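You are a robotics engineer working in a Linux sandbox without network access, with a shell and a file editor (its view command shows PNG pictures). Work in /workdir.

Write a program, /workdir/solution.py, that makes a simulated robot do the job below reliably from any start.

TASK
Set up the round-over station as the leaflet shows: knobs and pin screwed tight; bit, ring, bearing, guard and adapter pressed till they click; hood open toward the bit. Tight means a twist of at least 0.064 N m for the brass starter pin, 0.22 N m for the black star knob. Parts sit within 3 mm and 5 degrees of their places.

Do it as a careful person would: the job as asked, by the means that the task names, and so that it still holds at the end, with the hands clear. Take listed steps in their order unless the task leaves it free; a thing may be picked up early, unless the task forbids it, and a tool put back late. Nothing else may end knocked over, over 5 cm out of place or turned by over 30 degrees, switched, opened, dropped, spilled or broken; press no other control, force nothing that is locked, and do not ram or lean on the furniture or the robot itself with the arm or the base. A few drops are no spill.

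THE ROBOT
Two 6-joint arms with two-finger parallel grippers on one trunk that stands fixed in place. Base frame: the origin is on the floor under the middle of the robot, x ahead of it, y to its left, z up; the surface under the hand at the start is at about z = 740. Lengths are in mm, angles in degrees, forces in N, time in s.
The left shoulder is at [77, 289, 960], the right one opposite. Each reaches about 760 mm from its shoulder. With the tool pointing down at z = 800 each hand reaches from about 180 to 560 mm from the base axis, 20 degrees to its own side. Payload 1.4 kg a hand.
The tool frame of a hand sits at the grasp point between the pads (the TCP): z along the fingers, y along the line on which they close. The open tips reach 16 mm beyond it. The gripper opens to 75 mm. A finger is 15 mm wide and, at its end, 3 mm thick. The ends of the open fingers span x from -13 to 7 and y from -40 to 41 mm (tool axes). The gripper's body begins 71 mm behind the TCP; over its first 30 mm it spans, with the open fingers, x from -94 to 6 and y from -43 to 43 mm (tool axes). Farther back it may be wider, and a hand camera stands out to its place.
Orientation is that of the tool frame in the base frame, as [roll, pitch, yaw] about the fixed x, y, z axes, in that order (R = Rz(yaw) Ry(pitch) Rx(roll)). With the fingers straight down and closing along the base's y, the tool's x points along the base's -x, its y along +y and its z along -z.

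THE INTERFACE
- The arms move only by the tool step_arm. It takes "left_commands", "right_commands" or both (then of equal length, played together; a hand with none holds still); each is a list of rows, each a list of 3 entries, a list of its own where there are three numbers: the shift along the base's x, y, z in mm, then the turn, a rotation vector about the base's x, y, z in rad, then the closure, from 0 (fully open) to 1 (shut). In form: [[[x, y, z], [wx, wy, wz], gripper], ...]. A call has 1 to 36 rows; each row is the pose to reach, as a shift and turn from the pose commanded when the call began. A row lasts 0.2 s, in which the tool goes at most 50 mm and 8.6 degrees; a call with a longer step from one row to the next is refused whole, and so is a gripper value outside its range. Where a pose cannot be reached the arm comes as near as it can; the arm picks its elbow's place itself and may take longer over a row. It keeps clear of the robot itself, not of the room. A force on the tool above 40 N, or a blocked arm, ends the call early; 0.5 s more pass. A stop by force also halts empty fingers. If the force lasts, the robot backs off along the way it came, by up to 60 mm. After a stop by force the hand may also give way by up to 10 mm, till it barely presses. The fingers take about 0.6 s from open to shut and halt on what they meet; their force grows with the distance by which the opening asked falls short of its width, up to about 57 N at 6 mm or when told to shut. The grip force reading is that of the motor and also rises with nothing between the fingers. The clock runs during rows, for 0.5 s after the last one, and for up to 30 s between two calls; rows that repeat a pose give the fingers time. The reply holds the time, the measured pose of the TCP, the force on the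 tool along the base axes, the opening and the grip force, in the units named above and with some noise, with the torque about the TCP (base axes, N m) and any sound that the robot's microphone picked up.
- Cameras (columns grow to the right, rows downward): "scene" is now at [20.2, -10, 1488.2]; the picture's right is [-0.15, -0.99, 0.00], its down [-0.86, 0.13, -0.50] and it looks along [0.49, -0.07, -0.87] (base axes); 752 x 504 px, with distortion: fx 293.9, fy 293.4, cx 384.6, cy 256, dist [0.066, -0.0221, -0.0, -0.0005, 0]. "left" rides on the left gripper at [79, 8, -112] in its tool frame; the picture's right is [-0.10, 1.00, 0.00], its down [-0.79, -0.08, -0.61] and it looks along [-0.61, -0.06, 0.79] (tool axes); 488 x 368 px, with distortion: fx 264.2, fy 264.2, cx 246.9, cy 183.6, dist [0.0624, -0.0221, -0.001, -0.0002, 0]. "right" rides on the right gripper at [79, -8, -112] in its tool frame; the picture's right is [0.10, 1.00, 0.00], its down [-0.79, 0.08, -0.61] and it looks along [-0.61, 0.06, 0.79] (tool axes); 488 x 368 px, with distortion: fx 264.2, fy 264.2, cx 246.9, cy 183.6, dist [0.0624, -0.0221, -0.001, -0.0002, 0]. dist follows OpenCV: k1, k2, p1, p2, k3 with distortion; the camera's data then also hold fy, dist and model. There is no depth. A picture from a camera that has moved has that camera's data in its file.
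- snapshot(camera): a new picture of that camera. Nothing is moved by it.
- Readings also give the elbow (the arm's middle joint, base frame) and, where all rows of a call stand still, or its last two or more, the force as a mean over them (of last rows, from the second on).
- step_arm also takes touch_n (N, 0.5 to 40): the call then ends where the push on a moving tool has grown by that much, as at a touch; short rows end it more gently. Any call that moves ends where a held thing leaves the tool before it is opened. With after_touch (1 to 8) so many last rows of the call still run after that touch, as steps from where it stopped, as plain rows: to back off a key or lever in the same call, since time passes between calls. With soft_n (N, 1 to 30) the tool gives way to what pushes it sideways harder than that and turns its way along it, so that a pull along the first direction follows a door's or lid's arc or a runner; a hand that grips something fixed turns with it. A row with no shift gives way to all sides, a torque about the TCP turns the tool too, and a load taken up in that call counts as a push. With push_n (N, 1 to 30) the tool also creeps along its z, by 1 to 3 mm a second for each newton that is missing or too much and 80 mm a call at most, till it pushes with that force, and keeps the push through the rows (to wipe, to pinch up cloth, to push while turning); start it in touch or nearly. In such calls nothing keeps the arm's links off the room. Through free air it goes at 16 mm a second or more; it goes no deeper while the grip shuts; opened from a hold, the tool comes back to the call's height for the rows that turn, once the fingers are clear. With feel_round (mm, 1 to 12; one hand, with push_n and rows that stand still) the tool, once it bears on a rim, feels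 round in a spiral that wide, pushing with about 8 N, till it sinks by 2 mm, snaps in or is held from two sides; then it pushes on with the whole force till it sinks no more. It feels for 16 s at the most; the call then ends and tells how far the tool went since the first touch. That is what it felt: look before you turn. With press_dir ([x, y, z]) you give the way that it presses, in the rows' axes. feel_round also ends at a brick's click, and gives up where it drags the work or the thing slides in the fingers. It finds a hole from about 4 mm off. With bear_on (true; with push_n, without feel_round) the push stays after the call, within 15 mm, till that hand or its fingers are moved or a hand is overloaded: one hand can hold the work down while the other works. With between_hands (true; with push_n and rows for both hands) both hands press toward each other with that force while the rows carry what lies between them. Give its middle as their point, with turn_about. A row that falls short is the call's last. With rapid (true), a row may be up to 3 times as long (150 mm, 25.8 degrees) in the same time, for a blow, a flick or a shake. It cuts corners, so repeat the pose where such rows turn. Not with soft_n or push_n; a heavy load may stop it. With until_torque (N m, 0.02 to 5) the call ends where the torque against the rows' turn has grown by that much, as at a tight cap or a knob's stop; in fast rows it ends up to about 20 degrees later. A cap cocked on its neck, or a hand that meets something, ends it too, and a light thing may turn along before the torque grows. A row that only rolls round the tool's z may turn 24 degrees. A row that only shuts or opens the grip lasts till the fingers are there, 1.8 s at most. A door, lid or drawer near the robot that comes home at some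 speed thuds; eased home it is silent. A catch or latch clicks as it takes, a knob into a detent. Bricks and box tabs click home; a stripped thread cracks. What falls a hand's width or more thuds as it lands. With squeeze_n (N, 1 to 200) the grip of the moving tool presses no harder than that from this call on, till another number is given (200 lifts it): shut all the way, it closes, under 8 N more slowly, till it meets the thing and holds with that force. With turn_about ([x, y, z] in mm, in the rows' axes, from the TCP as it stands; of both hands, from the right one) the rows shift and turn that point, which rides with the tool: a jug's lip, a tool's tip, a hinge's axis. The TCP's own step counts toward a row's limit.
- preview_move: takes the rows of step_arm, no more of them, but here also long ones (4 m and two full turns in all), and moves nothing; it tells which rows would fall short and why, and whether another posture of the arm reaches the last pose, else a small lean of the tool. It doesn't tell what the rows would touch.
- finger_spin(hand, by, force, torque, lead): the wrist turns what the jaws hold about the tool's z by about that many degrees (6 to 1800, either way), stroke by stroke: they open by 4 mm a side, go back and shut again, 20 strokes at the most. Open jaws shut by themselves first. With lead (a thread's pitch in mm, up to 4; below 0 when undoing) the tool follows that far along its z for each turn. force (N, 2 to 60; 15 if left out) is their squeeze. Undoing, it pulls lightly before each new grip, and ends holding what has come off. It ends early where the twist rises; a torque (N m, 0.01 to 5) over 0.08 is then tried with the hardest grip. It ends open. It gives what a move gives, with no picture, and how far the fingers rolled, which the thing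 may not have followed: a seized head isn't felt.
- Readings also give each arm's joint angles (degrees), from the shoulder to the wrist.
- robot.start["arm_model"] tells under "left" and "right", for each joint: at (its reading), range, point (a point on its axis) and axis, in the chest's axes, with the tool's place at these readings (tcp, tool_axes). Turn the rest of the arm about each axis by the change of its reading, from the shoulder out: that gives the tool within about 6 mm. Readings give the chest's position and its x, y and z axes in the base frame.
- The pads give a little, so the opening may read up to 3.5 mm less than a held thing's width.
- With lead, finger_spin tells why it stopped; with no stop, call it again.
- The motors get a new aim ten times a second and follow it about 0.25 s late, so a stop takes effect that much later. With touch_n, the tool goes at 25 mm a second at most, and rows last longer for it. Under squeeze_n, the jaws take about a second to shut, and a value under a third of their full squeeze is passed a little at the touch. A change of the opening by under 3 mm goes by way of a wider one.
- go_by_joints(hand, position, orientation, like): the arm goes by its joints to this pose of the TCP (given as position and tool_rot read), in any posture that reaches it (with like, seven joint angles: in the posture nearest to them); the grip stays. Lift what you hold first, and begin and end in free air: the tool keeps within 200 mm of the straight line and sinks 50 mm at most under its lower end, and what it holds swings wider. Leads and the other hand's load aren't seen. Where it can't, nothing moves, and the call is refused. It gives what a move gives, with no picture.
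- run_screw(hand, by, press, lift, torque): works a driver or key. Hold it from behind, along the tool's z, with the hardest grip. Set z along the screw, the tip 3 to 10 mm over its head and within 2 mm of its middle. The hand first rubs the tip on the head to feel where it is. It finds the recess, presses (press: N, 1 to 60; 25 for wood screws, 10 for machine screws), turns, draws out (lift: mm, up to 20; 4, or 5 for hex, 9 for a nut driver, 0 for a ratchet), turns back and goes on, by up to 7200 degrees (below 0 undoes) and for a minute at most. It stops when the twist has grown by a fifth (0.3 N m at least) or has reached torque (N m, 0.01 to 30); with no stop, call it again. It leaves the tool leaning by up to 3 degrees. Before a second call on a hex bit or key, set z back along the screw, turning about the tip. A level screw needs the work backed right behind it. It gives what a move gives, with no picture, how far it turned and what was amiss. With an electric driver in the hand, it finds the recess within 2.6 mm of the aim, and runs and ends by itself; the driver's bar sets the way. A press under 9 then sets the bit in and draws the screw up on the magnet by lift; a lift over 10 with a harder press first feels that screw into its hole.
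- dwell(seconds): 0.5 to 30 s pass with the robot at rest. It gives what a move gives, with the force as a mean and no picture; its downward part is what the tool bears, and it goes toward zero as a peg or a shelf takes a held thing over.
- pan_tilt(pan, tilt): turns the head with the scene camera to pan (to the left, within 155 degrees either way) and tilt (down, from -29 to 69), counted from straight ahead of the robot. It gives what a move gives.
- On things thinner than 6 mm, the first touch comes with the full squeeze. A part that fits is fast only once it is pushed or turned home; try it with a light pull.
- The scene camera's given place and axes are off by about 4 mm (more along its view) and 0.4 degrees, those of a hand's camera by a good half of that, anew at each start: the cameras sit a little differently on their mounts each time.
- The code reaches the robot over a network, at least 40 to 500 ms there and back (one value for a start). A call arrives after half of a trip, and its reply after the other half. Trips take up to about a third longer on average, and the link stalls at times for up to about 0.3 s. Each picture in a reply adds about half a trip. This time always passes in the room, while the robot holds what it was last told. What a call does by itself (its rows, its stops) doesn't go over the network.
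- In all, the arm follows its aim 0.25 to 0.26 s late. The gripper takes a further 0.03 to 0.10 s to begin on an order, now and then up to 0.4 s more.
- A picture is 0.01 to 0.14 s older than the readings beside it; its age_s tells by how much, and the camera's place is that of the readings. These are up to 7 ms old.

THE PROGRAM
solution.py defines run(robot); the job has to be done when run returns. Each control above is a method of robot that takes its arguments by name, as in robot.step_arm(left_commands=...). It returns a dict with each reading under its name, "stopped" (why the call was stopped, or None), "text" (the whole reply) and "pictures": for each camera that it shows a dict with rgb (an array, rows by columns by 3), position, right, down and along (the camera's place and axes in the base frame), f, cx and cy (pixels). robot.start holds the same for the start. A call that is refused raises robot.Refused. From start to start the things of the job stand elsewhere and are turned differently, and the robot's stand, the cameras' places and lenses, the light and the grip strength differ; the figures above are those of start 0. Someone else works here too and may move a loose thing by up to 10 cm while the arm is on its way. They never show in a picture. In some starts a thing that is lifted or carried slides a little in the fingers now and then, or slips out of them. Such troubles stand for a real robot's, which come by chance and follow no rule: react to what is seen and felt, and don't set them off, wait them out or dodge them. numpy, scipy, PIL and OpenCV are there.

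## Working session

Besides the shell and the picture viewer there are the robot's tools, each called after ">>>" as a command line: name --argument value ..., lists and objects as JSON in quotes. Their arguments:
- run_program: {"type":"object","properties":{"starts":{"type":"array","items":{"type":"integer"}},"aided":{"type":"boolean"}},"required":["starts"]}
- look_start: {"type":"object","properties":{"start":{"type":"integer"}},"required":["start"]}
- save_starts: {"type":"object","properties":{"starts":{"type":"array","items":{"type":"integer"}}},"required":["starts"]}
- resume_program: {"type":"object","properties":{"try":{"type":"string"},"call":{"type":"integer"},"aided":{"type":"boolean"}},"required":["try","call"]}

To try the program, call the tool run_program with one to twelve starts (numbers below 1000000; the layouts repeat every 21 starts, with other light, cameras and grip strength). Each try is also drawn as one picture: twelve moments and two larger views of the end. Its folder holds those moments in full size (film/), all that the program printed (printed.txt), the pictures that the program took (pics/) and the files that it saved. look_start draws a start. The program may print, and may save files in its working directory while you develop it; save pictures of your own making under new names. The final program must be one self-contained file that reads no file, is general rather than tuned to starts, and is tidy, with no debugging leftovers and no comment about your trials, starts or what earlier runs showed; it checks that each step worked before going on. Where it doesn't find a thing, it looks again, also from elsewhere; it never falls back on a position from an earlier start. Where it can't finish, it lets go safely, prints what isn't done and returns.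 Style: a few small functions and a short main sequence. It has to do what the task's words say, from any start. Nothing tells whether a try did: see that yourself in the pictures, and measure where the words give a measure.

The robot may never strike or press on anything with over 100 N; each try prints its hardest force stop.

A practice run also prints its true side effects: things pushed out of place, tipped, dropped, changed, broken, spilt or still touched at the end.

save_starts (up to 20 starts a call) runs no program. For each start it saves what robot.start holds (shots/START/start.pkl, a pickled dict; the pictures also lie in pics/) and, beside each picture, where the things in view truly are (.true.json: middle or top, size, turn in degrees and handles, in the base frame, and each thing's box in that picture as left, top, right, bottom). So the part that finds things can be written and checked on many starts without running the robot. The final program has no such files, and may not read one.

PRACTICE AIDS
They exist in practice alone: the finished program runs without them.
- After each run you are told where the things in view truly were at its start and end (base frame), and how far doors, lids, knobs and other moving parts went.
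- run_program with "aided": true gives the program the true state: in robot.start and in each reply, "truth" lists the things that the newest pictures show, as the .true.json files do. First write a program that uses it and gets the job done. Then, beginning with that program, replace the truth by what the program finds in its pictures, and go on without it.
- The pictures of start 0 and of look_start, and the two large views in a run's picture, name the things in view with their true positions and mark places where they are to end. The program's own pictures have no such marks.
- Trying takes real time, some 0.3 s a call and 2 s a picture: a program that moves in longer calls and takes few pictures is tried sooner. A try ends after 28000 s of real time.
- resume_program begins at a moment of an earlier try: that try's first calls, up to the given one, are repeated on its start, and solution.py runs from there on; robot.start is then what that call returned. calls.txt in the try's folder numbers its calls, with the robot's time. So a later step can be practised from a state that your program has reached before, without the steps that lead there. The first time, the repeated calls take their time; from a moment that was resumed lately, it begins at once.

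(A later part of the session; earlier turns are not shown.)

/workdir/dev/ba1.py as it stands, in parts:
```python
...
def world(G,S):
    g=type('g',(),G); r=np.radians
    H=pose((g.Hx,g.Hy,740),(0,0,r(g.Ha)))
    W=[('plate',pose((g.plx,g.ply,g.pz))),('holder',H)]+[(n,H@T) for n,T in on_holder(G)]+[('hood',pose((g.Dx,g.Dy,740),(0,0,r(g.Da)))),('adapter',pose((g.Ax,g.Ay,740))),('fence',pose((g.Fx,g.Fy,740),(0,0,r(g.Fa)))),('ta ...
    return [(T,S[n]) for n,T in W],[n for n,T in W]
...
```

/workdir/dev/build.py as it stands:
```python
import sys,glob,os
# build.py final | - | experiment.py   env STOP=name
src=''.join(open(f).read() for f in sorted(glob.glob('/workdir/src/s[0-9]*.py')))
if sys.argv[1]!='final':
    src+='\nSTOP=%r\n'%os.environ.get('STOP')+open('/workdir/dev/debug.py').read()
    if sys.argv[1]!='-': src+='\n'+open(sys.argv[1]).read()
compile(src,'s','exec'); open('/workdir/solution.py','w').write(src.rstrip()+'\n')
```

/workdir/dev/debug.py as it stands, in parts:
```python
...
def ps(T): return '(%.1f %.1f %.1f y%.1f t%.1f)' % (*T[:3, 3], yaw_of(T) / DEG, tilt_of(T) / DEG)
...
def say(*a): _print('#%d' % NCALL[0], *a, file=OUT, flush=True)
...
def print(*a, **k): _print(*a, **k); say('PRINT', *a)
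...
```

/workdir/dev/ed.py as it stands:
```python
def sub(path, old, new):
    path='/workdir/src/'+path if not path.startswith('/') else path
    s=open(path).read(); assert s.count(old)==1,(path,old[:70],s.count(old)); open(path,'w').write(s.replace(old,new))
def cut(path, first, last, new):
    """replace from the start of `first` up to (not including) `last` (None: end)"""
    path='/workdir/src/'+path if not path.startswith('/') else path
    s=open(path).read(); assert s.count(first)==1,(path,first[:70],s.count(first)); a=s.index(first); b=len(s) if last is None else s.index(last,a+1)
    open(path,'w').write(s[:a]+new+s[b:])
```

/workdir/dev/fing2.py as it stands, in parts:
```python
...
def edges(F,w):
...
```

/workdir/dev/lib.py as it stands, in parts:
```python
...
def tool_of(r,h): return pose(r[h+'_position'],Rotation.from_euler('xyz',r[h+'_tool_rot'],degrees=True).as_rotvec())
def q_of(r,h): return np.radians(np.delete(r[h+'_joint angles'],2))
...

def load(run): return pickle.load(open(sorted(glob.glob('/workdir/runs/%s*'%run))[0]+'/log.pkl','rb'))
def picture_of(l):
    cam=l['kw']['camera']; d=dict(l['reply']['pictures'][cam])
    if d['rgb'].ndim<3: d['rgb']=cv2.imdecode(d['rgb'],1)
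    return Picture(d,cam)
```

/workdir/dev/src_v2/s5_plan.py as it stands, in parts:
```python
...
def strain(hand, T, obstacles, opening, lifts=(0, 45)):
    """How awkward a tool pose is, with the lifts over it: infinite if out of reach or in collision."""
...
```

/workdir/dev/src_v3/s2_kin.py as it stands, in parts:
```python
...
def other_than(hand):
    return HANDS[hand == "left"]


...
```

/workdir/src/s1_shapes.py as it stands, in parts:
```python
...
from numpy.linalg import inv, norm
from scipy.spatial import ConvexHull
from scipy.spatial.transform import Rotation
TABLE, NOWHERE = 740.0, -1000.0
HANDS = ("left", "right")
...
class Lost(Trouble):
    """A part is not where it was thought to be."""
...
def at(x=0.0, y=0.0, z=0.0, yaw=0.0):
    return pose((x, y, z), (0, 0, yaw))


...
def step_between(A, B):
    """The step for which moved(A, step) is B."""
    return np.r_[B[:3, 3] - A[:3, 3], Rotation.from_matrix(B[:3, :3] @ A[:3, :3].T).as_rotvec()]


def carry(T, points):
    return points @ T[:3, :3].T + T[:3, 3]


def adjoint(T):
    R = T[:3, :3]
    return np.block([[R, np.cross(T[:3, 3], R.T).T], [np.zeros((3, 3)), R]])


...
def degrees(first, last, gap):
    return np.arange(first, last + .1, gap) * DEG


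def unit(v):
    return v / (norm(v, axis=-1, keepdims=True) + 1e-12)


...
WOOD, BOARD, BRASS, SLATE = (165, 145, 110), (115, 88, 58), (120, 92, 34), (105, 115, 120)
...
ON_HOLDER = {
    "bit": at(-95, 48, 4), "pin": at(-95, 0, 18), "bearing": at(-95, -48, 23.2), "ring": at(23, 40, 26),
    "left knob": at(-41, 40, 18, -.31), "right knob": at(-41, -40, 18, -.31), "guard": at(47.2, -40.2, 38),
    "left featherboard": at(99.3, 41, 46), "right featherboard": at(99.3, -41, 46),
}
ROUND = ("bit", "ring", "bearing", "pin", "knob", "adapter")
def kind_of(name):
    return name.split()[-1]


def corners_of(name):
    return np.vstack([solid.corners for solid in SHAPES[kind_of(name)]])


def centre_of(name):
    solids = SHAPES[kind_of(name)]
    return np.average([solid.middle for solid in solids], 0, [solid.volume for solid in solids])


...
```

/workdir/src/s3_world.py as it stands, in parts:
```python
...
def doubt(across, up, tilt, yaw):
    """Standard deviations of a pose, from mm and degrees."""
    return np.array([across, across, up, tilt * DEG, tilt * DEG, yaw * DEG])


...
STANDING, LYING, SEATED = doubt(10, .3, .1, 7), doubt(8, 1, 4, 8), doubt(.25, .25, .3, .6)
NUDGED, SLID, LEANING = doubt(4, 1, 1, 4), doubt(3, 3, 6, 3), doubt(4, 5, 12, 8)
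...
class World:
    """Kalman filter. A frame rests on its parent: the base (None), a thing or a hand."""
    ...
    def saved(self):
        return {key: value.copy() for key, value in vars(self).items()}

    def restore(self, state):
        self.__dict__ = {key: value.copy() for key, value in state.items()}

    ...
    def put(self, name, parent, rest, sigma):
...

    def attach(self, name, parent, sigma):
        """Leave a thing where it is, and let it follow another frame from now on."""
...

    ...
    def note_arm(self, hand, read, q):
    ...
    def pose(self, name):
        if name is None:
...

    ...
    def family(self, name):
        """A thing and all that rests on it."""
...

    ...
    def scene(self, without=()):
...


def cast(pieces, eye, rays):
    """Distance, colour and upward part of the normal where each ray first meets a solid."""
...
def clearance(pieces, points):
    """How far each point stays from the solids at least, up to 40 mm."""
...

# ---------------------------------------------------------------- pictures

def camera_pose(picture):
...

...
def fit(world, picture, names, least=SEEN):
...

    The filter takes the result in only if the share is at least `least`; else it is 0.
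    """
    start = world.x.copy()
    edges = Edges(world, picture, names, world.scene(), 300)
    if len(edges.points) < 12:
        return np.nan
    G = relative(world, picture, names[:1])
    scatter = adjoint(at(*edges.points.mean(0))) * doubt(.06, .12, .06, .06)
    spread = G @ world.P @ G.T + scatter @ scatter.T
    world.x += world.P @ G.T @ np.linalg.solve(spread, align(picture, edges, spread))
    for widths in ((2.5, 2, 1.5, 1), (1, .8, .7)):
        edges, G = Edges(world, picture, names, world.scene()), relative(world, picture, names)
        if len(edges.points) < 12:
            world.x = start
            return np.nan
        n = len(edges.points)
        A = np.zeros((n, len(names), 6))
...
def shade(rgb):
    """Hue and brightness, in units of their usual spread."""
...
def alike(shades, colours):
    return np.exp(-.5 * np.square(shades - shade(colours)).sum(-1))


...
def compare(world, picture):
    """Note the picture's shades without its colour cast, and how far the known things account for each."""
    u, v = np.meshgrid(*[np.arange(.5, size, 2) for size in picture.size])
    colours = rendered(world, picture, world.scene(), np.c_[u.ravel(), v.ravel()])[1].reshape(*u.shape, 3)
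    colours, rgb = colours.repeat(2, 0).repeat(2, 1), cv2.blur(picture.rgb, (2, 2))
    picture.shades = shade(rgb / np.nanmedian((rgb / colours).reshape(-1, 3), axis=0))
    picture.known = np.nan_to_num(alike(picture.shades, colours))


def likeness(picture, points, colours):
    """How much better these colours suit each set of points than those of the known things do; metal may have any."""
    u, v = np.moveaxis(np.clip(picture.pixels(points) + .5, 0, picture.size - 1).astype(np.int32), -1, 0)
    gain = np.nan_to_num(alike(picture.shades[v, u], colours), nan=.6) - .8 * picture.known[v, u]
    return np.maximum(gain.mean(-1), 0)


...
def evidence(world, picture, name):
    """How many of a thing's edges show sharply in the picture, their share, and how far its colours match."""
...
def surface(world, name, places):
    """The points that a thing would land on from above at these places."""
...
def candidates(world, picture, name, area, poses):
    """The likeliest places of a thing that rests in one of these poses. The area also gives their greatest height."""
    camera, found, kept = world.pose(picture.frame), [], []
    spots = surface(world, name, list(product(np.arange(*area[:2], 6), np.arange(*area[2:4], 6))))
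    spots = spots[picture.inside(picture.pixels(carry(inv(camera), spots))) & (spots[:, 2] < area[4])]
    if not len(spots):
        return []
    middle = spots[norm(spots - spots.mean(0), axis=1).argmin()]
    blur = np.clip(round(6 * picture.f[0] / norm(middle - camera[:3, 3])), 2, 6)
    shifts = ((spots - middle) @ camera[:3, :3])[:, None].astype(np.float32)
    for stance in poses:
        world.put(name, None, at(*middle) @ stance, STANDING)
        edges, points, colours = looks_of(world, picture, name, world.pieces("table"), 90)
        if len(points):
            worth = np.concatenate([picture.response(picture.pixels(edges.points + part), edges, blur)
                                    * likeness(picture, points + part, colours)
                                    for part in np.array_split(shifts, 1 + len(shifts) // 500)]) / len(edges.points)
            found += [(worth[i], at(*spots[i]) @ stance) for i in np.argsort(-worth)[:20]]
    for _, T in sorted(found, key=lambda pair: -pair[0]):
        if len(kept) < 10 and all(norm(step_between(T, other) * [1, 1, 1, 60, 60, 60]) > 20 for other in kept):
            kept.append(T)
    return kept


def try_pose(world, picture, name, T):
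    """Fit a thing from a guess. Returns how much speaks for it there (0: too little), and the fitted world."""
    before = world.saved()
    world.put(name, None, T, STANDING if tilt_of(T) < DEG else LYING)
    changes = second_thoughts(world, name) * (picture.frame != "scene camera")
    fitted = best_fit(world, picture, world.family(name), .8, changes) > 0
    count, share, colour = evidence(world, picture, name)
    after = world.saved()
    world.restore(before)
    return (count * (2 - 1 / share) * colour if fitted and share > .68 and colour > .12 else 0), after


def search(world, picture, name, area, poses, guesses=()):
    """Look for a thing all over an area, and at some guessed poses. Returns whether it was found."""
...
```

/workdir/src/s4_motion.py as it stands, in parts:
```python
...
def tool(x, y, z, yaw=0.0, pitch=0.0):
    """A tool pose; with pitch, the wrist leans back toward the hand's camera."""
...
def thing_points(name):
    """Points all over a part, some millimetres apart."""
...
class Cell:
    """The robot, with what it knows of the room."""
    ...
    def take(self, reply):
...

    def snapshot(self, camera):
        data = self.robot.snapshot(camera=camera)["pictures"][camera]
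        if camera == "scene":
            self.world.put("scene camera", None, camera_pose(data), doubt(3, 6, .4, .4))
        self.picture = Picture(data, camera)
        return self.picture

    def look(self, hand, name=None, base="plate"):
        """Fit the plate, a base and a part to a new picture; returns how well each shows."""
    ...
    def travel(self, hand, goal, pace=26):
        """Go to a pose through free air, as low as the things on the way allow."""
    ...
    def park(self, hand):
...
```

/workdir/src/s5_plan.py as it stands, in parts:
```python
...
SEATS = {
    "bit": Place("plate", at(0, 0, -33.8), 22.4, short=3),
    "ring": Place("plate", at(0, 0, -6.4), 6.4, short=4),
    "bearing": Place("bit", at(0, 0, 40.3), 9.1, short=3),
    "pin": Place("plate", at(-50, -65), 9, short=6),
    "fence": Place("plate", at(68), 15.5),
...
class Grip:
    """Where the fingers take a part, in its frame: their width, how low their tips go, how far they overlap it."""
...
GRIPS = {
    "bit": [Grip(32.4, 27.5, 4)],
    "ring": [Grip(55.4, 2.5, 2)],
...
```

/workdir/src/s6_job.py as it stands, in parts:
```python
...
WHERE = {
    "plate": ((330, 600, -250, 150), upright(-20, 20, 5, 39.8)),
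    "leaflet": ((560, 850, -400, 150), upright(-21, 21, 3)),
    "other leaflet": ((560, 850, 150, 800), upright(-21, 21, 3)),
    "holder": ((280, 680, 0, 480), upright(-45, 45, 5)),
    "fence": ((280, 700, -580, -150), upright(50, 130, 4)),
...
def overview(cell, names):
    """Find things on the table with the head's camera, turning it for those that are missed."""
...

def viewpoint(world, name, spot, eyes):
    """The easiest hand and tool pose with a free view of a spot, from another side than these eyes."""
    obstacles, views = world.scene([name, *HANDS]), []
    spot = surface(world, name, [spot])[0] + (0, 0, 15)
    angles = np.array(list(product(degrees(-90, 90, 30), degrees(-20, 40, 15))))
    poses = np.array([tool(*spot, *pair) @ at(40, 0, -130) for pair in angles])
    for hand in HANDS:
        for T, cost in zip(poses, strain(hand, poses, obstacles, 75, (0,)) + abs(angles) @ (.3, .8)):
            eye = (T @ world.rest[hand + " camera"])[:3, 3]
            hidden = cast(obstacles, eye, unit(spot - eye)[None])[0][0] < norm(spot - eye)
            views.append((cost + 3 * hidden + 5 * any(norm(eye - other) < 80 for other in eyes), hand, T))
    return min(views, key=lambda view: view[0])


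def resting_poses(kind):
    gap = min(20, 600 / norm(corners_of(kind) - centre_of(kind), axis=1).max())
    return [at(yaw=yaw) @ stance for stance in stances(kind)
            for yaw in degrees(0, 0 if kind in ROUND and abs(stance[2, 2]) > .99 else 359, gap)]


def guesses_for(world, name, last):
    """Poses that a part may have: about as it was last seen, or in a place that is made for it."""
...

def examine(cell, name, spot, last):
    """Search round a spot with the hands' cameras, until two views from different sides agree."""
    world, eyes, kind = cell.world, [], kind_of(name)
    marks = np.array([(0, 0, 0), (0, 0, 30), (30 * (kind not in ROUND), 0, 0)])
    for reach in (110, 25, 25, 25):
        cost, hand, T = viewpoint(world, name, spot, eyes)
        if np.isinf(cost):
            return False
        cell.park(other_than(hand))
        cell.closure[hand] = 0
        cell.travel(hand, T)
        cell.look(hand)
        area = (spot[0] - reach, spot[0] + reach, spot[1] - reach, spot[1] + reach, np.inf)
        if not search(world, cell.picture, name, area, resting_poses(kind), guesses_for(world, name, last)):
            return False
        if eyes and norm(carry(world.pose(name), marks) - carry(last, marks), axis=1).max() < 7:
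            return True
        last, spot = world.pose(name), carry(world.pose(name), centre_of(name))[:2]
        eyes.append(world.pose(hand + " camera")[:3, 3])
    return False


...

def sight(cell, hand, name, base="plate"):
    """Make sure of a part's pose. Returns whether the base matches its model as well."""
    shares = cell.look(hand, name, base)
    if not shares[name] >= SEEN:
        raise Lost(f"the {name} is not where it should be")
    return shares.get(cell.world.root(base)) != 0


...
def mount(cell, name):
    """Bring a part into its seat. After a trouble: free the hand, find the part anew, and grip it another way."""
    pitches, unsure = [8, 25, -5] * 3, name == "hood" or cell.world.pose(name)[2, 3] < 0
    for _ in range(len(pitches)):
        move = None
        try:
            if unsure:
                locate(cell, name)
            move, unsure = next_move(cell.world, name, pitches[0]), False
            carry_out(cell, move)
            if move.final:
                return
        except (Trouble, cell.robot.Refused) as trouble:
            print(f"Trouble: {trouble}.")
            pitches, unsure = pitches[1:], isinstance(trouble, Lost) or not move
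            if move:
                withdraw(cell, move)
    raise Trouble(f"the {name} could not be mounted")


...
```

```bash
cd /workdir/dev; sed -i 's/^ims=\[\]$/import lib; lib.evidence=evidence; ims=[]/' se.py; python3 se.py 019_start3 bit 19,21,23,25,29,33,35,37,40,43,45 | cut -c1-130
```

```text
19 True 8.5s 24/0.89/0.54/497,283,772,t68 9/0.63/0.44/495,278,774,t131 8/0.65/0.42/493,279,777,t122 [(array([502., 273., 773.]), 6
21 True 6.1s 18/0.89/0.33/495,282,773,t67 6/0.76/0.26/493,279,775,t129 4/0.71/0.25/492,293,774,t130 [(array([502., 273., 773.]), 6
23 True 6.8s 4/0.72/0.20/515,176,822,t0 3/0.66/0.24/483,294,773,t67 2/0.59/0.21/484,280,775,t129 [(array([502., 273., 773.]), 67)]
25 True 7.7s 26/0.81/0.46/495,282,773,t66 6/0.63/0.33/493,275,774,t131 1/0.53/0.44/496,280,773,t68 [(array([502., 273., 773.]), 67
29 True 8.6s 9/0.91/0.23/493,279,773,t66 4/0.74/0.13/476,230,798,t130 4/0.76/0.10/483,285,774,t130 [(array([502., 273., 773.]), 67
33 True 5.4s 14/0.78/0.49/497,282,772,t69 0/0.52/0.24/506,274,774,t130 0/0.00/0.00/674,280,756,t130 [(array([502., 273., 773.]), 6
35 False 7.8s 3/0.61/0.23/485,285,773,t67 2/0.61/0.18/479,284,774,t131 -4/0.36/0.17/392,409,756,t130 [(array([502., 273., 773.]), 
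37 True 8.2s 7/0.75/0.27/495,282,773,t67 3/0.66/0.27/494,294,773,t67 0/0.49/0.32/494,279,775,t129 [(array([502., 273., 773.]), 67)
40 True 6.7s 14/0.90/0.58/451,-16,756,t130 11/0.86/0.45/449,-31,756,t130 8/0.82/0.42/446,-12,756,t130 [(array([502., 273., 773.]),
43 False 7.8s 0/0.59/0.03/657,378,752,t127 -4/0.41/0.25/570,442,755,t67 -4/0.35/0.18/660,382,756,t130 [(array([502., 273., 773.]),
45 True 5.3s 5/0.74/0.31/444,-34,756,t131 4/0.70/0.28/430,-34,757,t129 0/0.62/0.04/436,-13,785,t130 [(array([502., 273., 773.]), 6
```

```bash
cd /workdir/dev; cat > a.py <<'E'
from ed import *
sub('s3_world.py','''    count, share, colour = evidence(world, picture, name)
    after = world.saved()
    world.restore(before)
    return (count * (2 - 1 / share) * colour if fitted and share > .68 and colour > .12 else 0), after
''','''    count, share, colour = evidence(world, picture, name)
    gap = clearance(world.scene(world.family(name)), carry(world.pose(name), thing_points(name))).min()
    after = world.saved()
    world.restore(before)
    return (count * (2 - 1 / share) * colour if fitted and gap > -4.5 and share > .68 and colour > .12 else 0), after
''')
E
python3 a.py; cat > so.py <<'E'
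# so.py runs-glob : offline overview
from lib import *
import lib
TR=[]; _ev=evidence
def ev(world,picture,name):
    r=_ev(world,picture,name); TR.append((r[0]*(2-1/(r[1]+.001))*r[2],r[1],r[2],carry(world.pose(name),centre_of(name)),world.pose(name))); return r
lib.evidence=ev
for d in [x for g in sys.argv[1:] for x in sorted(glob.glob('/workdir/runs/%s*'%g))]:
    try: L=pickle.load(open(d+'/log.pkl','rb'))
    except Exception: continue
    l=[l for l in L if l['call']=='snapshot' and l['kw']['camera']=='scene'][0]; pic=picture_of(l); r=l['reply']
    w=World(); prev=[x for x in L if x['n']<l['n'] and 'left_position' in x['reply']][-1]['reply']
    for h in HANDS: w.note_arm(h,tool_of(prev,h),q_of(prev,h)); w.opening[h]=75
    w.put('scene camera',None,camera_pose(r['pictures']['scene']),doubt(3,6,.4,.4))
    for name,(area,_) in WHERE.items(): w.put(name,None,at(np.mean(area[:2]),np.mean(area[2:]),NOWHERE),STANDING)
    for name,rest in ON_HOLDER.items(): w.put(name,'holder',rest,SEATED)
    out=[]; t=time.time()
    for name in WHERE:
        TR.clear(); ok=search(w,pic,name,(*WHERE[name][0],TABLE+1),WHERE[name][1]); T=w.pose(name)
        b=sorted(TR,key=lambda t:-t[0]); far=[x for x in b if norm(x[3]-b[0][3])>15]
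        tr=[np.array(x['centre'][:2]) for x in r.get('truth') or [] if name in x['name'].split()[-1]]
        c=corners_of(name); c=carry(T,(c.max(0)+c.min(0))/2)[:2]
        out.append('%s%s %d/%.2f/%.2f(%d)%s'%('' if ok else '!!',name[:3],*b[0][:3],far[0][0] if far else 0,' e%d'%min(norm(x-c) for x in tr) if tr and ok else ''))
    print(d.split('/')[-1],'%ds'%(time.time()-t),' | '.join(out),flush=True)
E
ls ../runs | tr '\n' ' '; (python3 so.py 019 018_start1 > /tmp/o1 &  python3 so.py 018_start[2-9] > /tmp/o2; wait; cat /tmp/o1 /tmp/o2)
```

```text
002_start2 003_start2 004_start19 005_start19 006_start19 006_start3 006_start5 007_start0 007_start1 007_start12 007_start15 007_start2 007_start3 007_start5 007_start7 008_start19 009_start19 010_start19 011_start19 012_start19 013_start1 013_start19 013_start2 014_start1 015_start19 016_start1 016_start19 017_start1 017_start12 017_start19 017_start2 018_start0 018_start12 018_start13 018_start16 018_start2 018_start3 018_start4 018_start5 018_start7 018_start8 019_start0 019_start13 019_start2 019_start3 019_start0 20s !!pla 43/0.96/0.08(0) | lea 40/1.00/0.23(31) | oth 62/0.97/0.39(61) | hol 351/0.93/0.45(0) | !!fen 13/0.85/0.03(-19) | !!ada 0/0.01/0.00(0) | hoo 124/0.88/0.66(0) e2
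019_start13 19s pla 171/0.95/0.31(0) | !!lea 13/1.00/0.09(0) | oth 21/0.96/0.14(21) | hol 272/0.93/0.36(7) | fen 75/0.91/0.13(-66) e5 | ada 38/0.92/0.27(0) e8 | hoo 90/0.91/0.48(0) e8
019_start2 24s !!pla 50/0.94/0.09(0) | lea 71/1.00/0.41(65) | oth 86/0.96/0.54(85) | hol 341/0.95/0.42(0) | fen 85/0.92/0.14(-22) e11 | ada 56/0.96/0.37(0) e8 | hoo 123/0.88/0.65(0) e7
019_start3 20s pla 81/0.89/0.17(61) | lea 53/1.00/0.31(52) | oth 72/0.97/0.45(46) | hol 371/0.93/0.48(-7) | fen 122/0.95/0.20(-111) e15 | ada 45/0.95/0.33(0) e14 | hoo 137/0.95/0.62(0) e13
018_start12 25s pla 116/0.95/0.21(0) | lea 61/0.99/0.36(9) | oth 80/0.98/0.49(73) | hol 342/0.93/0.44(0) e10 | fen 66/0.85/0.14(-9) e7 | ada 39/0.96/0.26(0) e4 | hoo 112/0.88/0.61(37) e4
018_start2 19s !!pla 55/0.93/0.10(0) | lea 67/1.00/0.39(66) | oth 84/0.96/0.53(82) | hol 343/0.95/0.43(0) | fen 82/0.92/0.14(-45) e3 | ada 53/0.95/0.36(0) e4 | hoo 113/0.89/0.66(0) e2
018_start3 20s pla 85/0.95/0.15(0) | lea 56/0.99/0.33(52) | oth 67/0.93/0.45(63) | hol 374/0.93/0.48(0) | fen 122/0.95/0.19(29) e15 | ada 38/0.95/0.28(0) e16 | hoo 138/0.95/0.63(0) e13
018_start4 22s !!pla 0/0.95/0.00(0) | !!lea 6/0.59/0.22(-2) | oth 57/0.96/0.36(57) | hol 238/0.91/0.32(0) | fen 78/0.86/0.16(6) e8 | ada 43/0.90/0.33(0) e10 | hoo 98/0.88/0.54(25) e10
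018_start5 22s !!pla 0/0.21/0.00(0) | !!lea 9/1.00/0.06(3) | oth 19/0.96/0.12(18) | hol 214/0.88/0.31(-2) | !!fen -14/0.39/0.12(-50) | ada 19/0.89/0.15(0) e7 | hoo 91/0.82/0.63(0) e5
018_start7 25s pla 88/0.94/0.16(-3) | lea 28/0.93/0.20(25) | oth 48/0.95/0.31(44) | hol 345/0.91/0.47(0) | fen 80/0.94/0.13(-19) e18 | ada 41/0.94/0.28(0) e19 | hoo 122/0.92/0.59(0) e15
018_start8 26s !!pla 0/0.95/0.00(0) | !!lea 2/0.89/0.02(1) | oth 29/0.96/0.18(28) | hol 266/0.92/0.35(0) | fen 80/0.85/0.17(-64) e9 | ada 37/0.86/0.31(0) e15 | hoo 126/0.91/0.63(0) e12Traceback (most recent call last):
  File "/workdir/dev/so.py", line 11, in <module>
    l=[l for l in L if l['call']=='snapshot' and l['kw']['camera']=='scene'][0]; pic=picture_of(l); r=l['reply']
      ~~~~~~~~~~~~~~~~~~~~~~~~~~~~~~~~~~~~~~~~~~~~~~~~~~~~~~~~~~~~~~~~~~~~~~^^^
IndexError: list index out of range
```

```bash
cd /workdir/dev; cat > a.py <<'E'
from ed import *
sub('s3_world.py','''    picture.known = np.nan_to_num(alike(picture.shades, colours))
''','''    picture.known = np.nan_to_num(alike(picture.shades, colours)) * (colours != SLATE).any(2)
''')
sub('s3_world.py','how far the known things account for each','how far the known things on the table account for each')
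sub('s3_world.py','colour > .12','colour > .15')
E
python3 a.py; sed -i 's/^    l=\[l for l in L if l\[.call.\]==.snapshot. and l\[.kw.\]\[.camera.\]==.scene.\]\[0\]; pic/    if len(L)<5: continue\n&/' so.py; (python3 so.py 019 018_start0 018_start12 018_start16 > /tmp/o1 &  python3 so.py 018_start[4-9] 017 > /tmp/o2; wait; cat /tmp/o1 /tmp/o2)
```

```text
019_start0 23s pla 356/0.96/0.63(0) | lea 95/0.99/0.56(93) | oth 91/0.96/0.57(86) | hol 395/0.91/0.53(-17) | fen 269/0.86/0.54(-78) e6 | ada 17/1.00/0.17(0) e4 | hoo 136/0.85/0.79(0) e3
019_start13 22s pla 421/0.94/0.77(-82) | lea 63/0.99/0.40(16) | oth 60/0.95/0.38(57) | hol 354/0.93/0.46(18) | fen 321/0.92/0.55(30) e8 | ada 50/0.94/0.34(0) e10 | hoo 140/0.95/0.70(0) e8
019_start2 24s pla 348/0.94/0.65(-52) | lea 103/0.98/0.62(101) | oth 100/0.94/0.66(68) | hol 417/0.94/0.53(4) | fen 317/0.92/0.54(65) e13 | ada 61/0.96/0.40(0) e13 | hoo 149/0.87/0.82(-23) e11
019_start3 20s pla 381/0.94/0.69(0) | lea 95/0.99/0.56(47) | oth 93/0.96/0.58(74) | hol 406/0.93/0.53(4) | fen 337/0.95/0.54(81) e16 | ada 49/0.96/0.35(0) e18 | hoo 179/0.95/0.81(0) e15
018_start0 18s pla 358/0.96/0.63(0) | lea 98/1.00/0.57(95) | oth 92/0.96/0.58(86) | hol 402/0.92/0.53(30) | fen 271/0.86/0.54(-66) e8 | ada 15/1.00/0.15(0) e9 | hoo 149/0.87/0.81(0) e7
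018_start12 19s pla 414/0.95/0.74(-14) | lea 96/0.99/0.56(27) | oth 97/0.97/0.59(89) | hol 383/0.93/0.49(4) e5 | fen 274/0.86/0.55(34) e9 | ada 37/0.95/0.25(0) e10 | hoo 134/0.89/0.72(68) e7
018_start16 19s pla 383/0.94/0.70(-72) | lea 79/1.00/0.46(30) | oth 67/0.95/0.43(55) | hol 358/0.91/0.48(-19) | fen 326/0.94/0.54(-108) e0 | ada 25/0.92/0.20(0) e2 | hoo 155/0.90/0.81(-1) e1
018_start4 24s pla 338/0.95/0.61(0) | lea 79/0.99/0.46(78) | oth 107/0.96/0.67(99) | hol 390/0.91/0.53(38) | fen 268/0.86/0.53(-28) e25 | ada 50/0.90/0.37(0) e25 | hoo 125/0.88/0.67(0) e22
018_start5 23s pla 305/0.97/0.53(0) | lea 69/1.00/0.40(4) | oth 71/0.96/0.45(17) | hol 325/0.88/0.48(-3) | fen 279/0.87/0.55(-17) e7 | ada 26/0.89/0.22(0) e15 | hoo 117/0.83/0.79(0) e13
018_start7 25s pla 382/0.94/0.71(378) | lea 69/0.97/0.43(58) | oth 69/0.95/0.44(69) | hol 373/0.91/0.50(5) | fen 336/0.95/0.53(-64) e28 | ada 44/0.93/0.31(0) e30 | hoo 159/0.90/0.79(0) e28
018_start8 19s pla 330/0.95/0.59(0) | lea 80/1.00/0.46(11) | oth 90/0.96/0.56(86) | hol 405/0.92/0.53(15) | fen 268/0.85/0.54(-59) e7 | ada 41/0.86/0.36(0) e10 | hoo 157/0.91/0.77(0) e8
017_start1 20s pla 352/0.95/0.63(-108) | lea 76/0.99/0.44(72) | oth 75/0.95/0.48(43) | hol 383/0.93/0.50(-26) | fen 289/0.88/0.55(-102) e10 | ada 40/0.93/0.29(0) e11 | hoo 104/0.84/0.77(0) e10
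017_start12 19s pla 404/0.95/0.73(0) | lea 97/0.99/0.57(88) | oth 96/0.98/0.58(94) | hol 385/0.95/0.48(1) e13 | fen 287/0.88/0.55(18) e12 | ada 29/0.90/0.22(0) e12 | hoo 133/0.90/0.71(39) e10
017_start19 19s pla 408/0.95/0.74(0) | lea 96/1.00/0.62(83) | oth 107/0.97/0.66(104) | hol 458/0.94/0.58(53) | fen 318/0.92/0.55(-105) e10 | ada 58/0.89/0.43(0) e10 | hoo 151/0.91/0.78(0) e7
017_start2 20s pla 372/0.94/0.68(-59) | lea 104/0.98/0.62(98) | oth 105/0.95/0.67(98) | hol 428/0.95/0.53(3) | fen 323/0.93/0.54(55) e8 | ada 56/0.94/0.38(0) e10 | hoo 143/0.90/0.80(0) e9
```

```bash
cd /workdir/dev; cat > a.py <<'E'
from ed import *
sub('s3_world.py','''    scatter = adjoint(at(*edges.points.mean(0))) * doubt(.06, .12, .06, .06)
''','''    far = max(1, norm(edges.points.mean(0)) / 180)
    scatter = adjoint(at(*edges.points.mean(0))) * doubt(.06, .12 * far, .06, .06) * far ** 1.5
''')
sub('s3_world.py','''    return np.exp(-.5 * np.square(shades - shade(colours)).sum(-1))''','''    return (1 + np.square(shades - shade(colours)).sum(-1) / 6) ** -3''')
sub('s3_world.py','colour > .15','colour > .12')
E
python3 a.py; (python3 so.py 019 018_start0 018_start12 018_start16 > /tmp/o1 &  python3 so.py 018_start[4-9] 017 > /tmp/o2; wait; cat /tmp/o1 /tmp/o2) | sed 's/| lea.*| hol/| hol/'; python3 se.py 019_start3 bit 19,21,23,25,29,33,35,37,40,43,45 | cut -c1-100
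```

```text
019_start0 19s pla 368/0.96/0.65(0) | hol 419/0.91/0.56(29) | fen 276/0.86/0.55(-114) e8 | ada 22/1.00/0.22(0) e12 | hoo 145/0.86/0.82(0) e7
019_start13 20s pla 432/0.95/0.78(-89) | hol 387/0.93/0.50(17) | fen 294/0.88/0.56(10) e6 | ada 56/0.93/0.38(0) e7 | hoo 141/0.92/0.73(0) e8
019_start2 23s pla 369/0.94/0.67(-58) | hol 448/0.95/0.56(5) | fen 327/0.93/0.55(35) e6 | ada 65/0.95/0.44(0) e6 | hoo 154/0.88/0.83(-6) e6
019_start3 22s pla 388/0.94/0.71(-30) | hol 427/0.93/0.55(-3) | fen 337/0.94/0.55(97) e13 | ada 54/0.96/0.38(0) e16 | hoo 184/0.96/0.82(0) e13
018_start0 26s pla 371/0.96/0.65(0) | hol 427/0.92/0.57(29) | fen 276/0.86/0.55(13) e11 | ada 20/1.00/0.20(0) e13 | hoo 147/0.87/0.82(0) e8
018_start12 31s pla 421/0.95/0.75(-16) | hol 407/0.93/0.52(24) e4 | fen 278/0.86/0.56(-96) e18 | ada 46/0.93/0.32(0) e20 | hoo 137/0.89/0.74(39) e19
018_start16 34s pla 392/0.94/0.72(-102) | hol 384/0.92/0.51(-13) | fen 333/0.94/0.55(51) e10 | ada 32/0.92/0.25(0) e12 | hoo 161/0.92/0.82(-19) e8
018_start4 18s pla 350/0.95/0.63(0) | hol 408/0.91/0.55(23) | fen 277/0.87/0.54(-129) e4 | ada 54/0.90/0.41(0) e3 | hoo 132/0.88/0.70(0) e4
018_start5 19s pla 323/0.97/0.56(-80) | hol 347/0.88/0.51(0) | fen 267/0.85/0.55(-1) e7 | ada 33/0.89/0.27(0) e15 | hoo 124/0.85/0.81(0) e12
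018_start7 20s pla 396/0.94/0.72(277) | hol 399/0.91/0.54(-13) | fen 339/0.95/0.55(108) e24 | ada 46/0.91/0.34(0) e24 | hoo 164/0.91/0.81(0) e19
018_start8 21s pla 347/0.96/0.61(-19) | hol 418/0.92/0.56(26) | fen 271/0.85/0.55(106) e8 | ada 46/0.86/0.39(0) e9 | hoo 157/0.91/0.79(0) e8
017_start1 23s pla 361/0.95/0.65(-119) | hol 400/0.92/0.53(0) | fen 301/0.89/0.55(29) e11 | ada 47/0.94/0.34(0) e11 | hoo 105/0.84/0.77(0) e6
017_start12 29s pla 414/0.95/0.74(1) | hol 426/0.95/0.52(16) e6 | fen 291/0.88/0.56(195) e10 | ada 37/0.91/0.27(0) e10 | hoo 112/0.89/0.72(39) e10
017_start19 33s pla 434/0.97/0.75(0) | hol 483/0.95/0.60(3) | fen 320/0.92/0.55(7) e19 | ada 65/0.90/0.48(0) e17 | hoo 152/0.90/0.79(0) e15
017_start2 31s pla 385/0.94/0.70(-65) | hol 453/0.95/0.56(13) | fen 329/0.93/0.55(-128) e2 | ada 60/0.93/0.42(0) e3 | hoo 155/0.88/0.83(0) e5
19 True 13.0s 25/0.90/0.52/496,282,773,t68 8/0.67/0.38/492,279,776,t123 8/0.63/0.41/496,278,774,t130
21 True 10.3s 5/0.68/0.21/470,313,830,t130 3/0.58/0.40/470,340,831,t129 2/0.71/0.12/477,307,828,t67 
23 False 9.2s 0/0.45/0.14/477,291,773,t68 -6/0.22/0.23/487,135,755,t68 -8/0.30/0.25/396,190,755,t67 
25 True 8.9s 24/0.80/0.43/495,282,773,t66 9/0.70/0.31/493,276,775,t130 2/0.61/0.12/562,184,802,t130 
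29 True 9.3s 10/0.91/0.25/493,279,773,t66 5/0.61/0.32/492,288,772,t74 3/0.74/0.11/476,233,797,t131 [
33 True 7.5s 13/0.78/0.46/497,282,772,t69 1/0.53/0.26/573,175,812,t128 1/0.55/0.57/620,166,756,t130 
35 False 10.7s 3/0.61/0.22/485,285,773,t67 -3/0.42/0.29/392,469,756,t130 -7/0.33/0.26/386,409,756,t1
37 True 9.9s 7/0.75/0.27/495,282,773,t67 1/0.54/0.31/494,279,775,t129 0/0.39/0.02/477,276,774,t131 [
40 True 10.2s 10/0.87/0.37/448,-13,756,t130 7/0.89/0.35/450,-26,757,t130 5/0.66/0.45/443,-36,757,t13
43 False 10.9s 1/0.64/0.09/546,210,813,t128 -1/0.46/0.22/666,394,756,t130 -3/0.42/0.25/660,376,756,t
45 True 8.2s 5/0.77/0.29/444,-34,756,t131 4/0.72/0.33/432,-34,756,t130 0/0.57/0.00/436,-13,784,t131 
```

```bash
cd /workdir/dev; cat > a.py <<'E'
from ed import *
sub('s3_world.py','colours), nan=.6) - .8','colours), nan=.4) - .8')
sub('s3_world.py','''    spots = surface(world, name, list(product(np.arange(*area[:2], 6), np.arange(*area[2:4], 6))))
''','''    xs, ys = np.arange(*area[:2], 6), np.arange(*area[2:4], 6)
    spots = surface(world, name, list(product(xs, ys)))
    spots[:, 2] = grey_closing(spots[:, 2].reshape(len(xs), -1), 4).ravel()
''')
sub('s1_shapes.py','from scipy.spatial import ConvexHull','from scipy.ndimage import grey_closing\nfrom scipy.spatial import ConvexHull')
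sub('s3_world.py','* likeness(picture, points + part, colours)\n','* likeness(picture, points + part, colours) ** 2\n')
cut('s6_job.py','def viewpoint(','def resting_poses','''def viewpoint(world, name, spot, distance, eyes):
    """The easiest hand and tool pose with a free view of a spot, from another side than these eyes."""
    obstacles, views = world.scene([name, *HANDS]), []
    spot = surface(world, name, [spot])[0] + (0, 0, 15)
    angles = np.array(list(product(degrees(-90, 90, 30), degrees(-20, 55, 15))))
    poses = np.array([tool(*spot, *pair) @ at(0, 0, -distance) for pair in angles])
    for hand in HANDS:
        for T, cost in zip(poses, strain(hand, poses, obstacles, 75, (0,)) + abs(angles + (0, .2)) @ (.3, .8)):
            eye = (T @ world.rest[hand + " camera"])[:3, 3]
            hidden = cast(obstacles, eye, unit(spot - eye)[None])[0][0] < norm(spot - eye)
            views.append((cost + 3 * hidden + 5 * any(norm(eye - other) < 80 for other in eyes), hand, T))
    return min(views, key=lambda view: view[0])


''')
cut('s6_job.py','def examine(','def sight(','''def view(cell, name, spot, distance, eyes):
    """Point a hand's camera at a spot. Returns that hand, or None if neither gets there."""
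    cost, hand, T = viewpoint(cell.world, name, spot, distance, eyes)
    if np.isinf(cost):
        return None
    cell.park(other_than(hand))
    cell.closure[hand] = 0
    cell.travel(hand, T)
    eyes.append(cell.world.pose(hand + " camera")[:3, 3])
    return hand


def examine(cell, name, spot, last, eyes):
    """Search round a spot with the hands' cameras, until two views from different sides agree."""
    world, kind, found, chances = cell.world, kind_of(name), False, 1
    marks = np.array([(0, 0, 0), (0, 0, 30 * (kind not in ("ring", "bearing"))), (30 * (kind not in ROUND), 0, 0)])
    for _ in range(5):
        reach, distance = (40, 90) if found else (130, 140)
        hand = chances and view(cell, name, spot, distance, eyes)
        if not hand:
            return False
        cell.look(hand, base="holder")
        area = (spot[0] - reach, spot[0] + reach, spot[1] - reach, spot[1] + reach, np.inf)
        if not search(world, cell.picture, name, area, resting_poses(kind), guesses_for(world, name, last)):
            chances -= 1
        elif found and norm(carry(world.pose(name), marks) - carry(last, marks), axis=1).max() < 7:
            return True
        else:
            last, found, chances = world.pose(name), True, chances + (not found)
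            spot = carry(last, centre_of(name))[:2]
    return False


def locate(cell, name):
    """Find a part anew: where it was last, then farther and farther off. Returns whether it was found."""
    world, eyes = cell.world, []
    if world.parent[name] == "holder":
        overview(cell, ["holder"])
    last = world.pose(name)
    centre = carry(last, centre_of(name))[:2]
    grid = sorted(product((270, 430, 590), range(-510, 520, 170)), key=lambda spot: norm(spot - centre))
    for spot in (centre, centre, *grid) * 2:
        world.put(name, None, at(*centre, NOWHERE), STANDING)
        if examine(cell, name, spot, last, eyes):
            return True
    return False


''')
sub('s6_job.py','''            if unsure:
                locate(cell, name)
''','''            if unsure and not locate(cell, name):
                break
''')
sub('s5_plan.py','"bit": [Grip(32.4, 27.5, 4)],','"bit": [Grip(32.4, 27.5, 4), Grip(11.6, 10, 6)],')
E
python3 a.py; python3 se.py 019_start3 bit 19,21,23,25,29,33,35,37,40,43,45 | cut -c1-100; cat lay2.py
```

```text
19 True 12.9s 23/0.94/0.43/496,283,773,t66 6/0.65/0.32/492,279,776,t123 6/0.63/0.33/496,277,774,t131
21 True 13.0s 11/0.90/0.21/495,282,773,t67 0/0.51/0.13/575,221,812,t129 0/0.51/0.20/610,281,812,t130
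23 True 12.2s 3/0.72/0.17/515,176,822,t0 0/0.50/0.09/478,291,773,t68 -3/0.22/0.12/487,135,755,t68 [(
25 True 13.4s 18/0.77/0.36/496,282,773,t67 5/0.66/0.24/493,276,774,t130 1/0.53/0.33/496,280,773,t68 
29 True 13.9s 7/0.85/0.20/493,284,773,t67 7/0.93/0.21/494,279,773,t67 7/0.77/0.19/492,258,784,t0 [(a
33 True 12.6s 14/0.85/0.37/497,282,772,t68 4/0.65/0.19/573,174,812,t130 0/0.61/0.05/577,190,813,t127
35 False 12.8s 2/0.61/0.16/485,285,773,t67 1/0.62/0.16/504,283,773,t68 0/0.54/0.08/476,285,774,t130 
37 True 12.1s 5/0.75/0.22/495,282,773,t67 4/0.67/0.17/491,274,774,t131 1/0.54/0.23/494,279,775,t129 
40 False 10.5s 0/0.20/0.00/407,122,796,t130 -2/0.21/0.05/365,122,796,t130 -3/0.04/0.05/341,26,756,t1
43 False 13.5s 1/0.55/0.14/654,378,755,t124 0/0.47/0.16/540,202,812,t130 -2/0.42/0.17/660,376,756,t1
45 False 12.6s 2/0.76/0.10/429,-8,784,t140 0/0.50/0.05/436,-7,785,t130 0/0.51/0.00/672,22,758,t128 [
from lay import *
rng=np.random.default_rng(int(sys.argv[3]) if len(sys.argv)>3 else 0)
for n in sys.argv[1].split(','):
  n=n.replace('_',' ')
  for st in stances(kind_of(n)):
    out=[]; t=time.time()
    for trial in range(int(sys.argv[2])):
        s=int(rng.choice([0,1,2,12,5,8])); w=world_of(s)
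        for m,seat in SEATS.items():
            if m==n: break
            w.put(m,seat.base,seat.rest,SEATED)
        a,b=w.pose(n)[:2,3],(w.pose(SEATS[n].base)@SEATS[n].rest)[:2,3]
        for _ in range(100):
            p=a+(b-a)*rng.uniform()+rng.normal(size=2)*35; P,lev=surface(w,n,[p]); T=at(*P[0],rng.uniform(-3.14,3.14))@st
            if lev[0] and P[0,2]<785 and clearance(w.scene([n,*HANDS]),carry(T,thing_points(n))).min()>-.5: break
        w.put(n,None,T,LYING); steps=[]
        for k in range(4):
            try: m=next_move(w,n,8)
            except Trouble: steps.append('XXX(%d:%d,%d,%d y%d)'%(s,*P[0],yaw_of(T@inv(st))/DEG)); break
            A,B=w.pose(n)@m.hold,w.pose(m.place.base)@m.end@m.hold
            steps.append('%s%.0f>%.0f%s'%(m.hand[0],-np.arcsin(A[2,0])/DEG,-np.arcsin(B[2,0])/DEG,'' if m.final else m.place.base[0].upper()))
            w.put(n,m.place.base,m.end,SEATED)
            if m.final: break
        out.append(' '.join(steps))
    print(n,np.round(st[2,:3],1).tolist(),' | '.join(out),'%.0fs'%((time.time()-t)/int(sys.argv[2])),flush=True)
```

```bash
cd /workdir/dev; cat > d1.py <<'E'
# practice: let go of some parts on the way, to test the recovery
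DROP = []; RNG = []; DONE = ['plate']
CHOICE, COUNT = eval(%r), %d
_send0 = Cell.send
def _send(cell, hand, poses, hold=1, **k):
    held = cell.held(hand); f = sys._getframe(1)
    if held and held[0] in DROP and f.f_code.co_name == 'travel' and f.f_back.f_code.co_name == 'hover':
        name = held[0]; DROP.remove(name); n = int(RNG[0].uniform(.15, .9) * len(poses)) + 1
        if n > 33: _send0(cell, hand, poses[:n - 10], 0); poses = poses[n - 10:]; n = 10
        steps = [step_between(cell.aim[hand], T) for T in poses[:n + 2]]
        rows = [[s[:3].tolist(), s[3:].tolist(), 1.0 if i < n else max(0, 1 - (cell.world.opening[hand] + 8) / 75)] for i, s in enumerate(steps)]
        cell.take(cell.robot.step_arm(**{hand + '_commands': rows})); cell.aim[hand] = poses[len(rows) - 1]; cell.closure[hand] = rows[-1][2]
        cell.world.attach(name, None, NUDGED); say('DROPPED', name, ps(cell.world.pose(name)))
        raise Lost('test drop of the ' + name)
    return _send0(cell, hand, poses, hold, **k)
Cell.send = _send
_mount1 = mount
def mount(cell, name):
    if not RNG:
        RNG.append(np.random.default_rng(int(abs(sum(cell.robot.start['pictures']['scene']['position'])) * 1000) + %d))
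        DROP.extend(RNG[0].choice(CHOICE or list(SEATS), COUNT, replace=False))
    if SEATS[name].base not in DONE: return
    try: _mount1(cell, name); DONE.append(name)
    except Trouble as e: print('GAVE UP', e)
E
cat > mkd.sh <<'E'
# mkd.sh "list or None" count seed
python3 -c "import sys; open('/tmp/d1.py','w').write(open('/workdir/dev/d1.py').read() % (sys.argv[1], int(sys.argv[2]), int(sys.argv[3])))" "$1" $2 $3 && python3 /workdir/dev/build.py /tmp/d1.py
E
bash mkd.sh None 4 0; python3 lay.py "[0,2]" 2>&1 | tail -4 | cut -c1-400
```

```text
0 bit l p10 -5>-36 | rin l p15 7>-36 | bea l p10 19>-48 | pin l p15 -17>-48 | fen r p10 4>4 via table 330,-312 t0 | fen r p-15 4>-90 | lefkno l p15 1>-12 | rigkno r p35 61>24 | hoo r p15 12>0 | ada r p20 15>36 | rigfea l p40 -83>-90 | leffea l p10 -83>-90 | gua l p20 7>0 17s
2 bit l p25 -18>-36 | rin l p25 -18>-36 | bea r p30 54>36 | pin r p40 54>24 | fen r p5 -2>-90 | lefkno l p40 -12>-24 | rigkno r p35 48>12 | hoo r p20 20>0 | ada r p20 1>24 | rigfea l p25 -18>0 via fence -49,92 t0 | rigfea r p30 0>0 | leffea l p25 -18>0 | gua l p40 -18>0 18s
```

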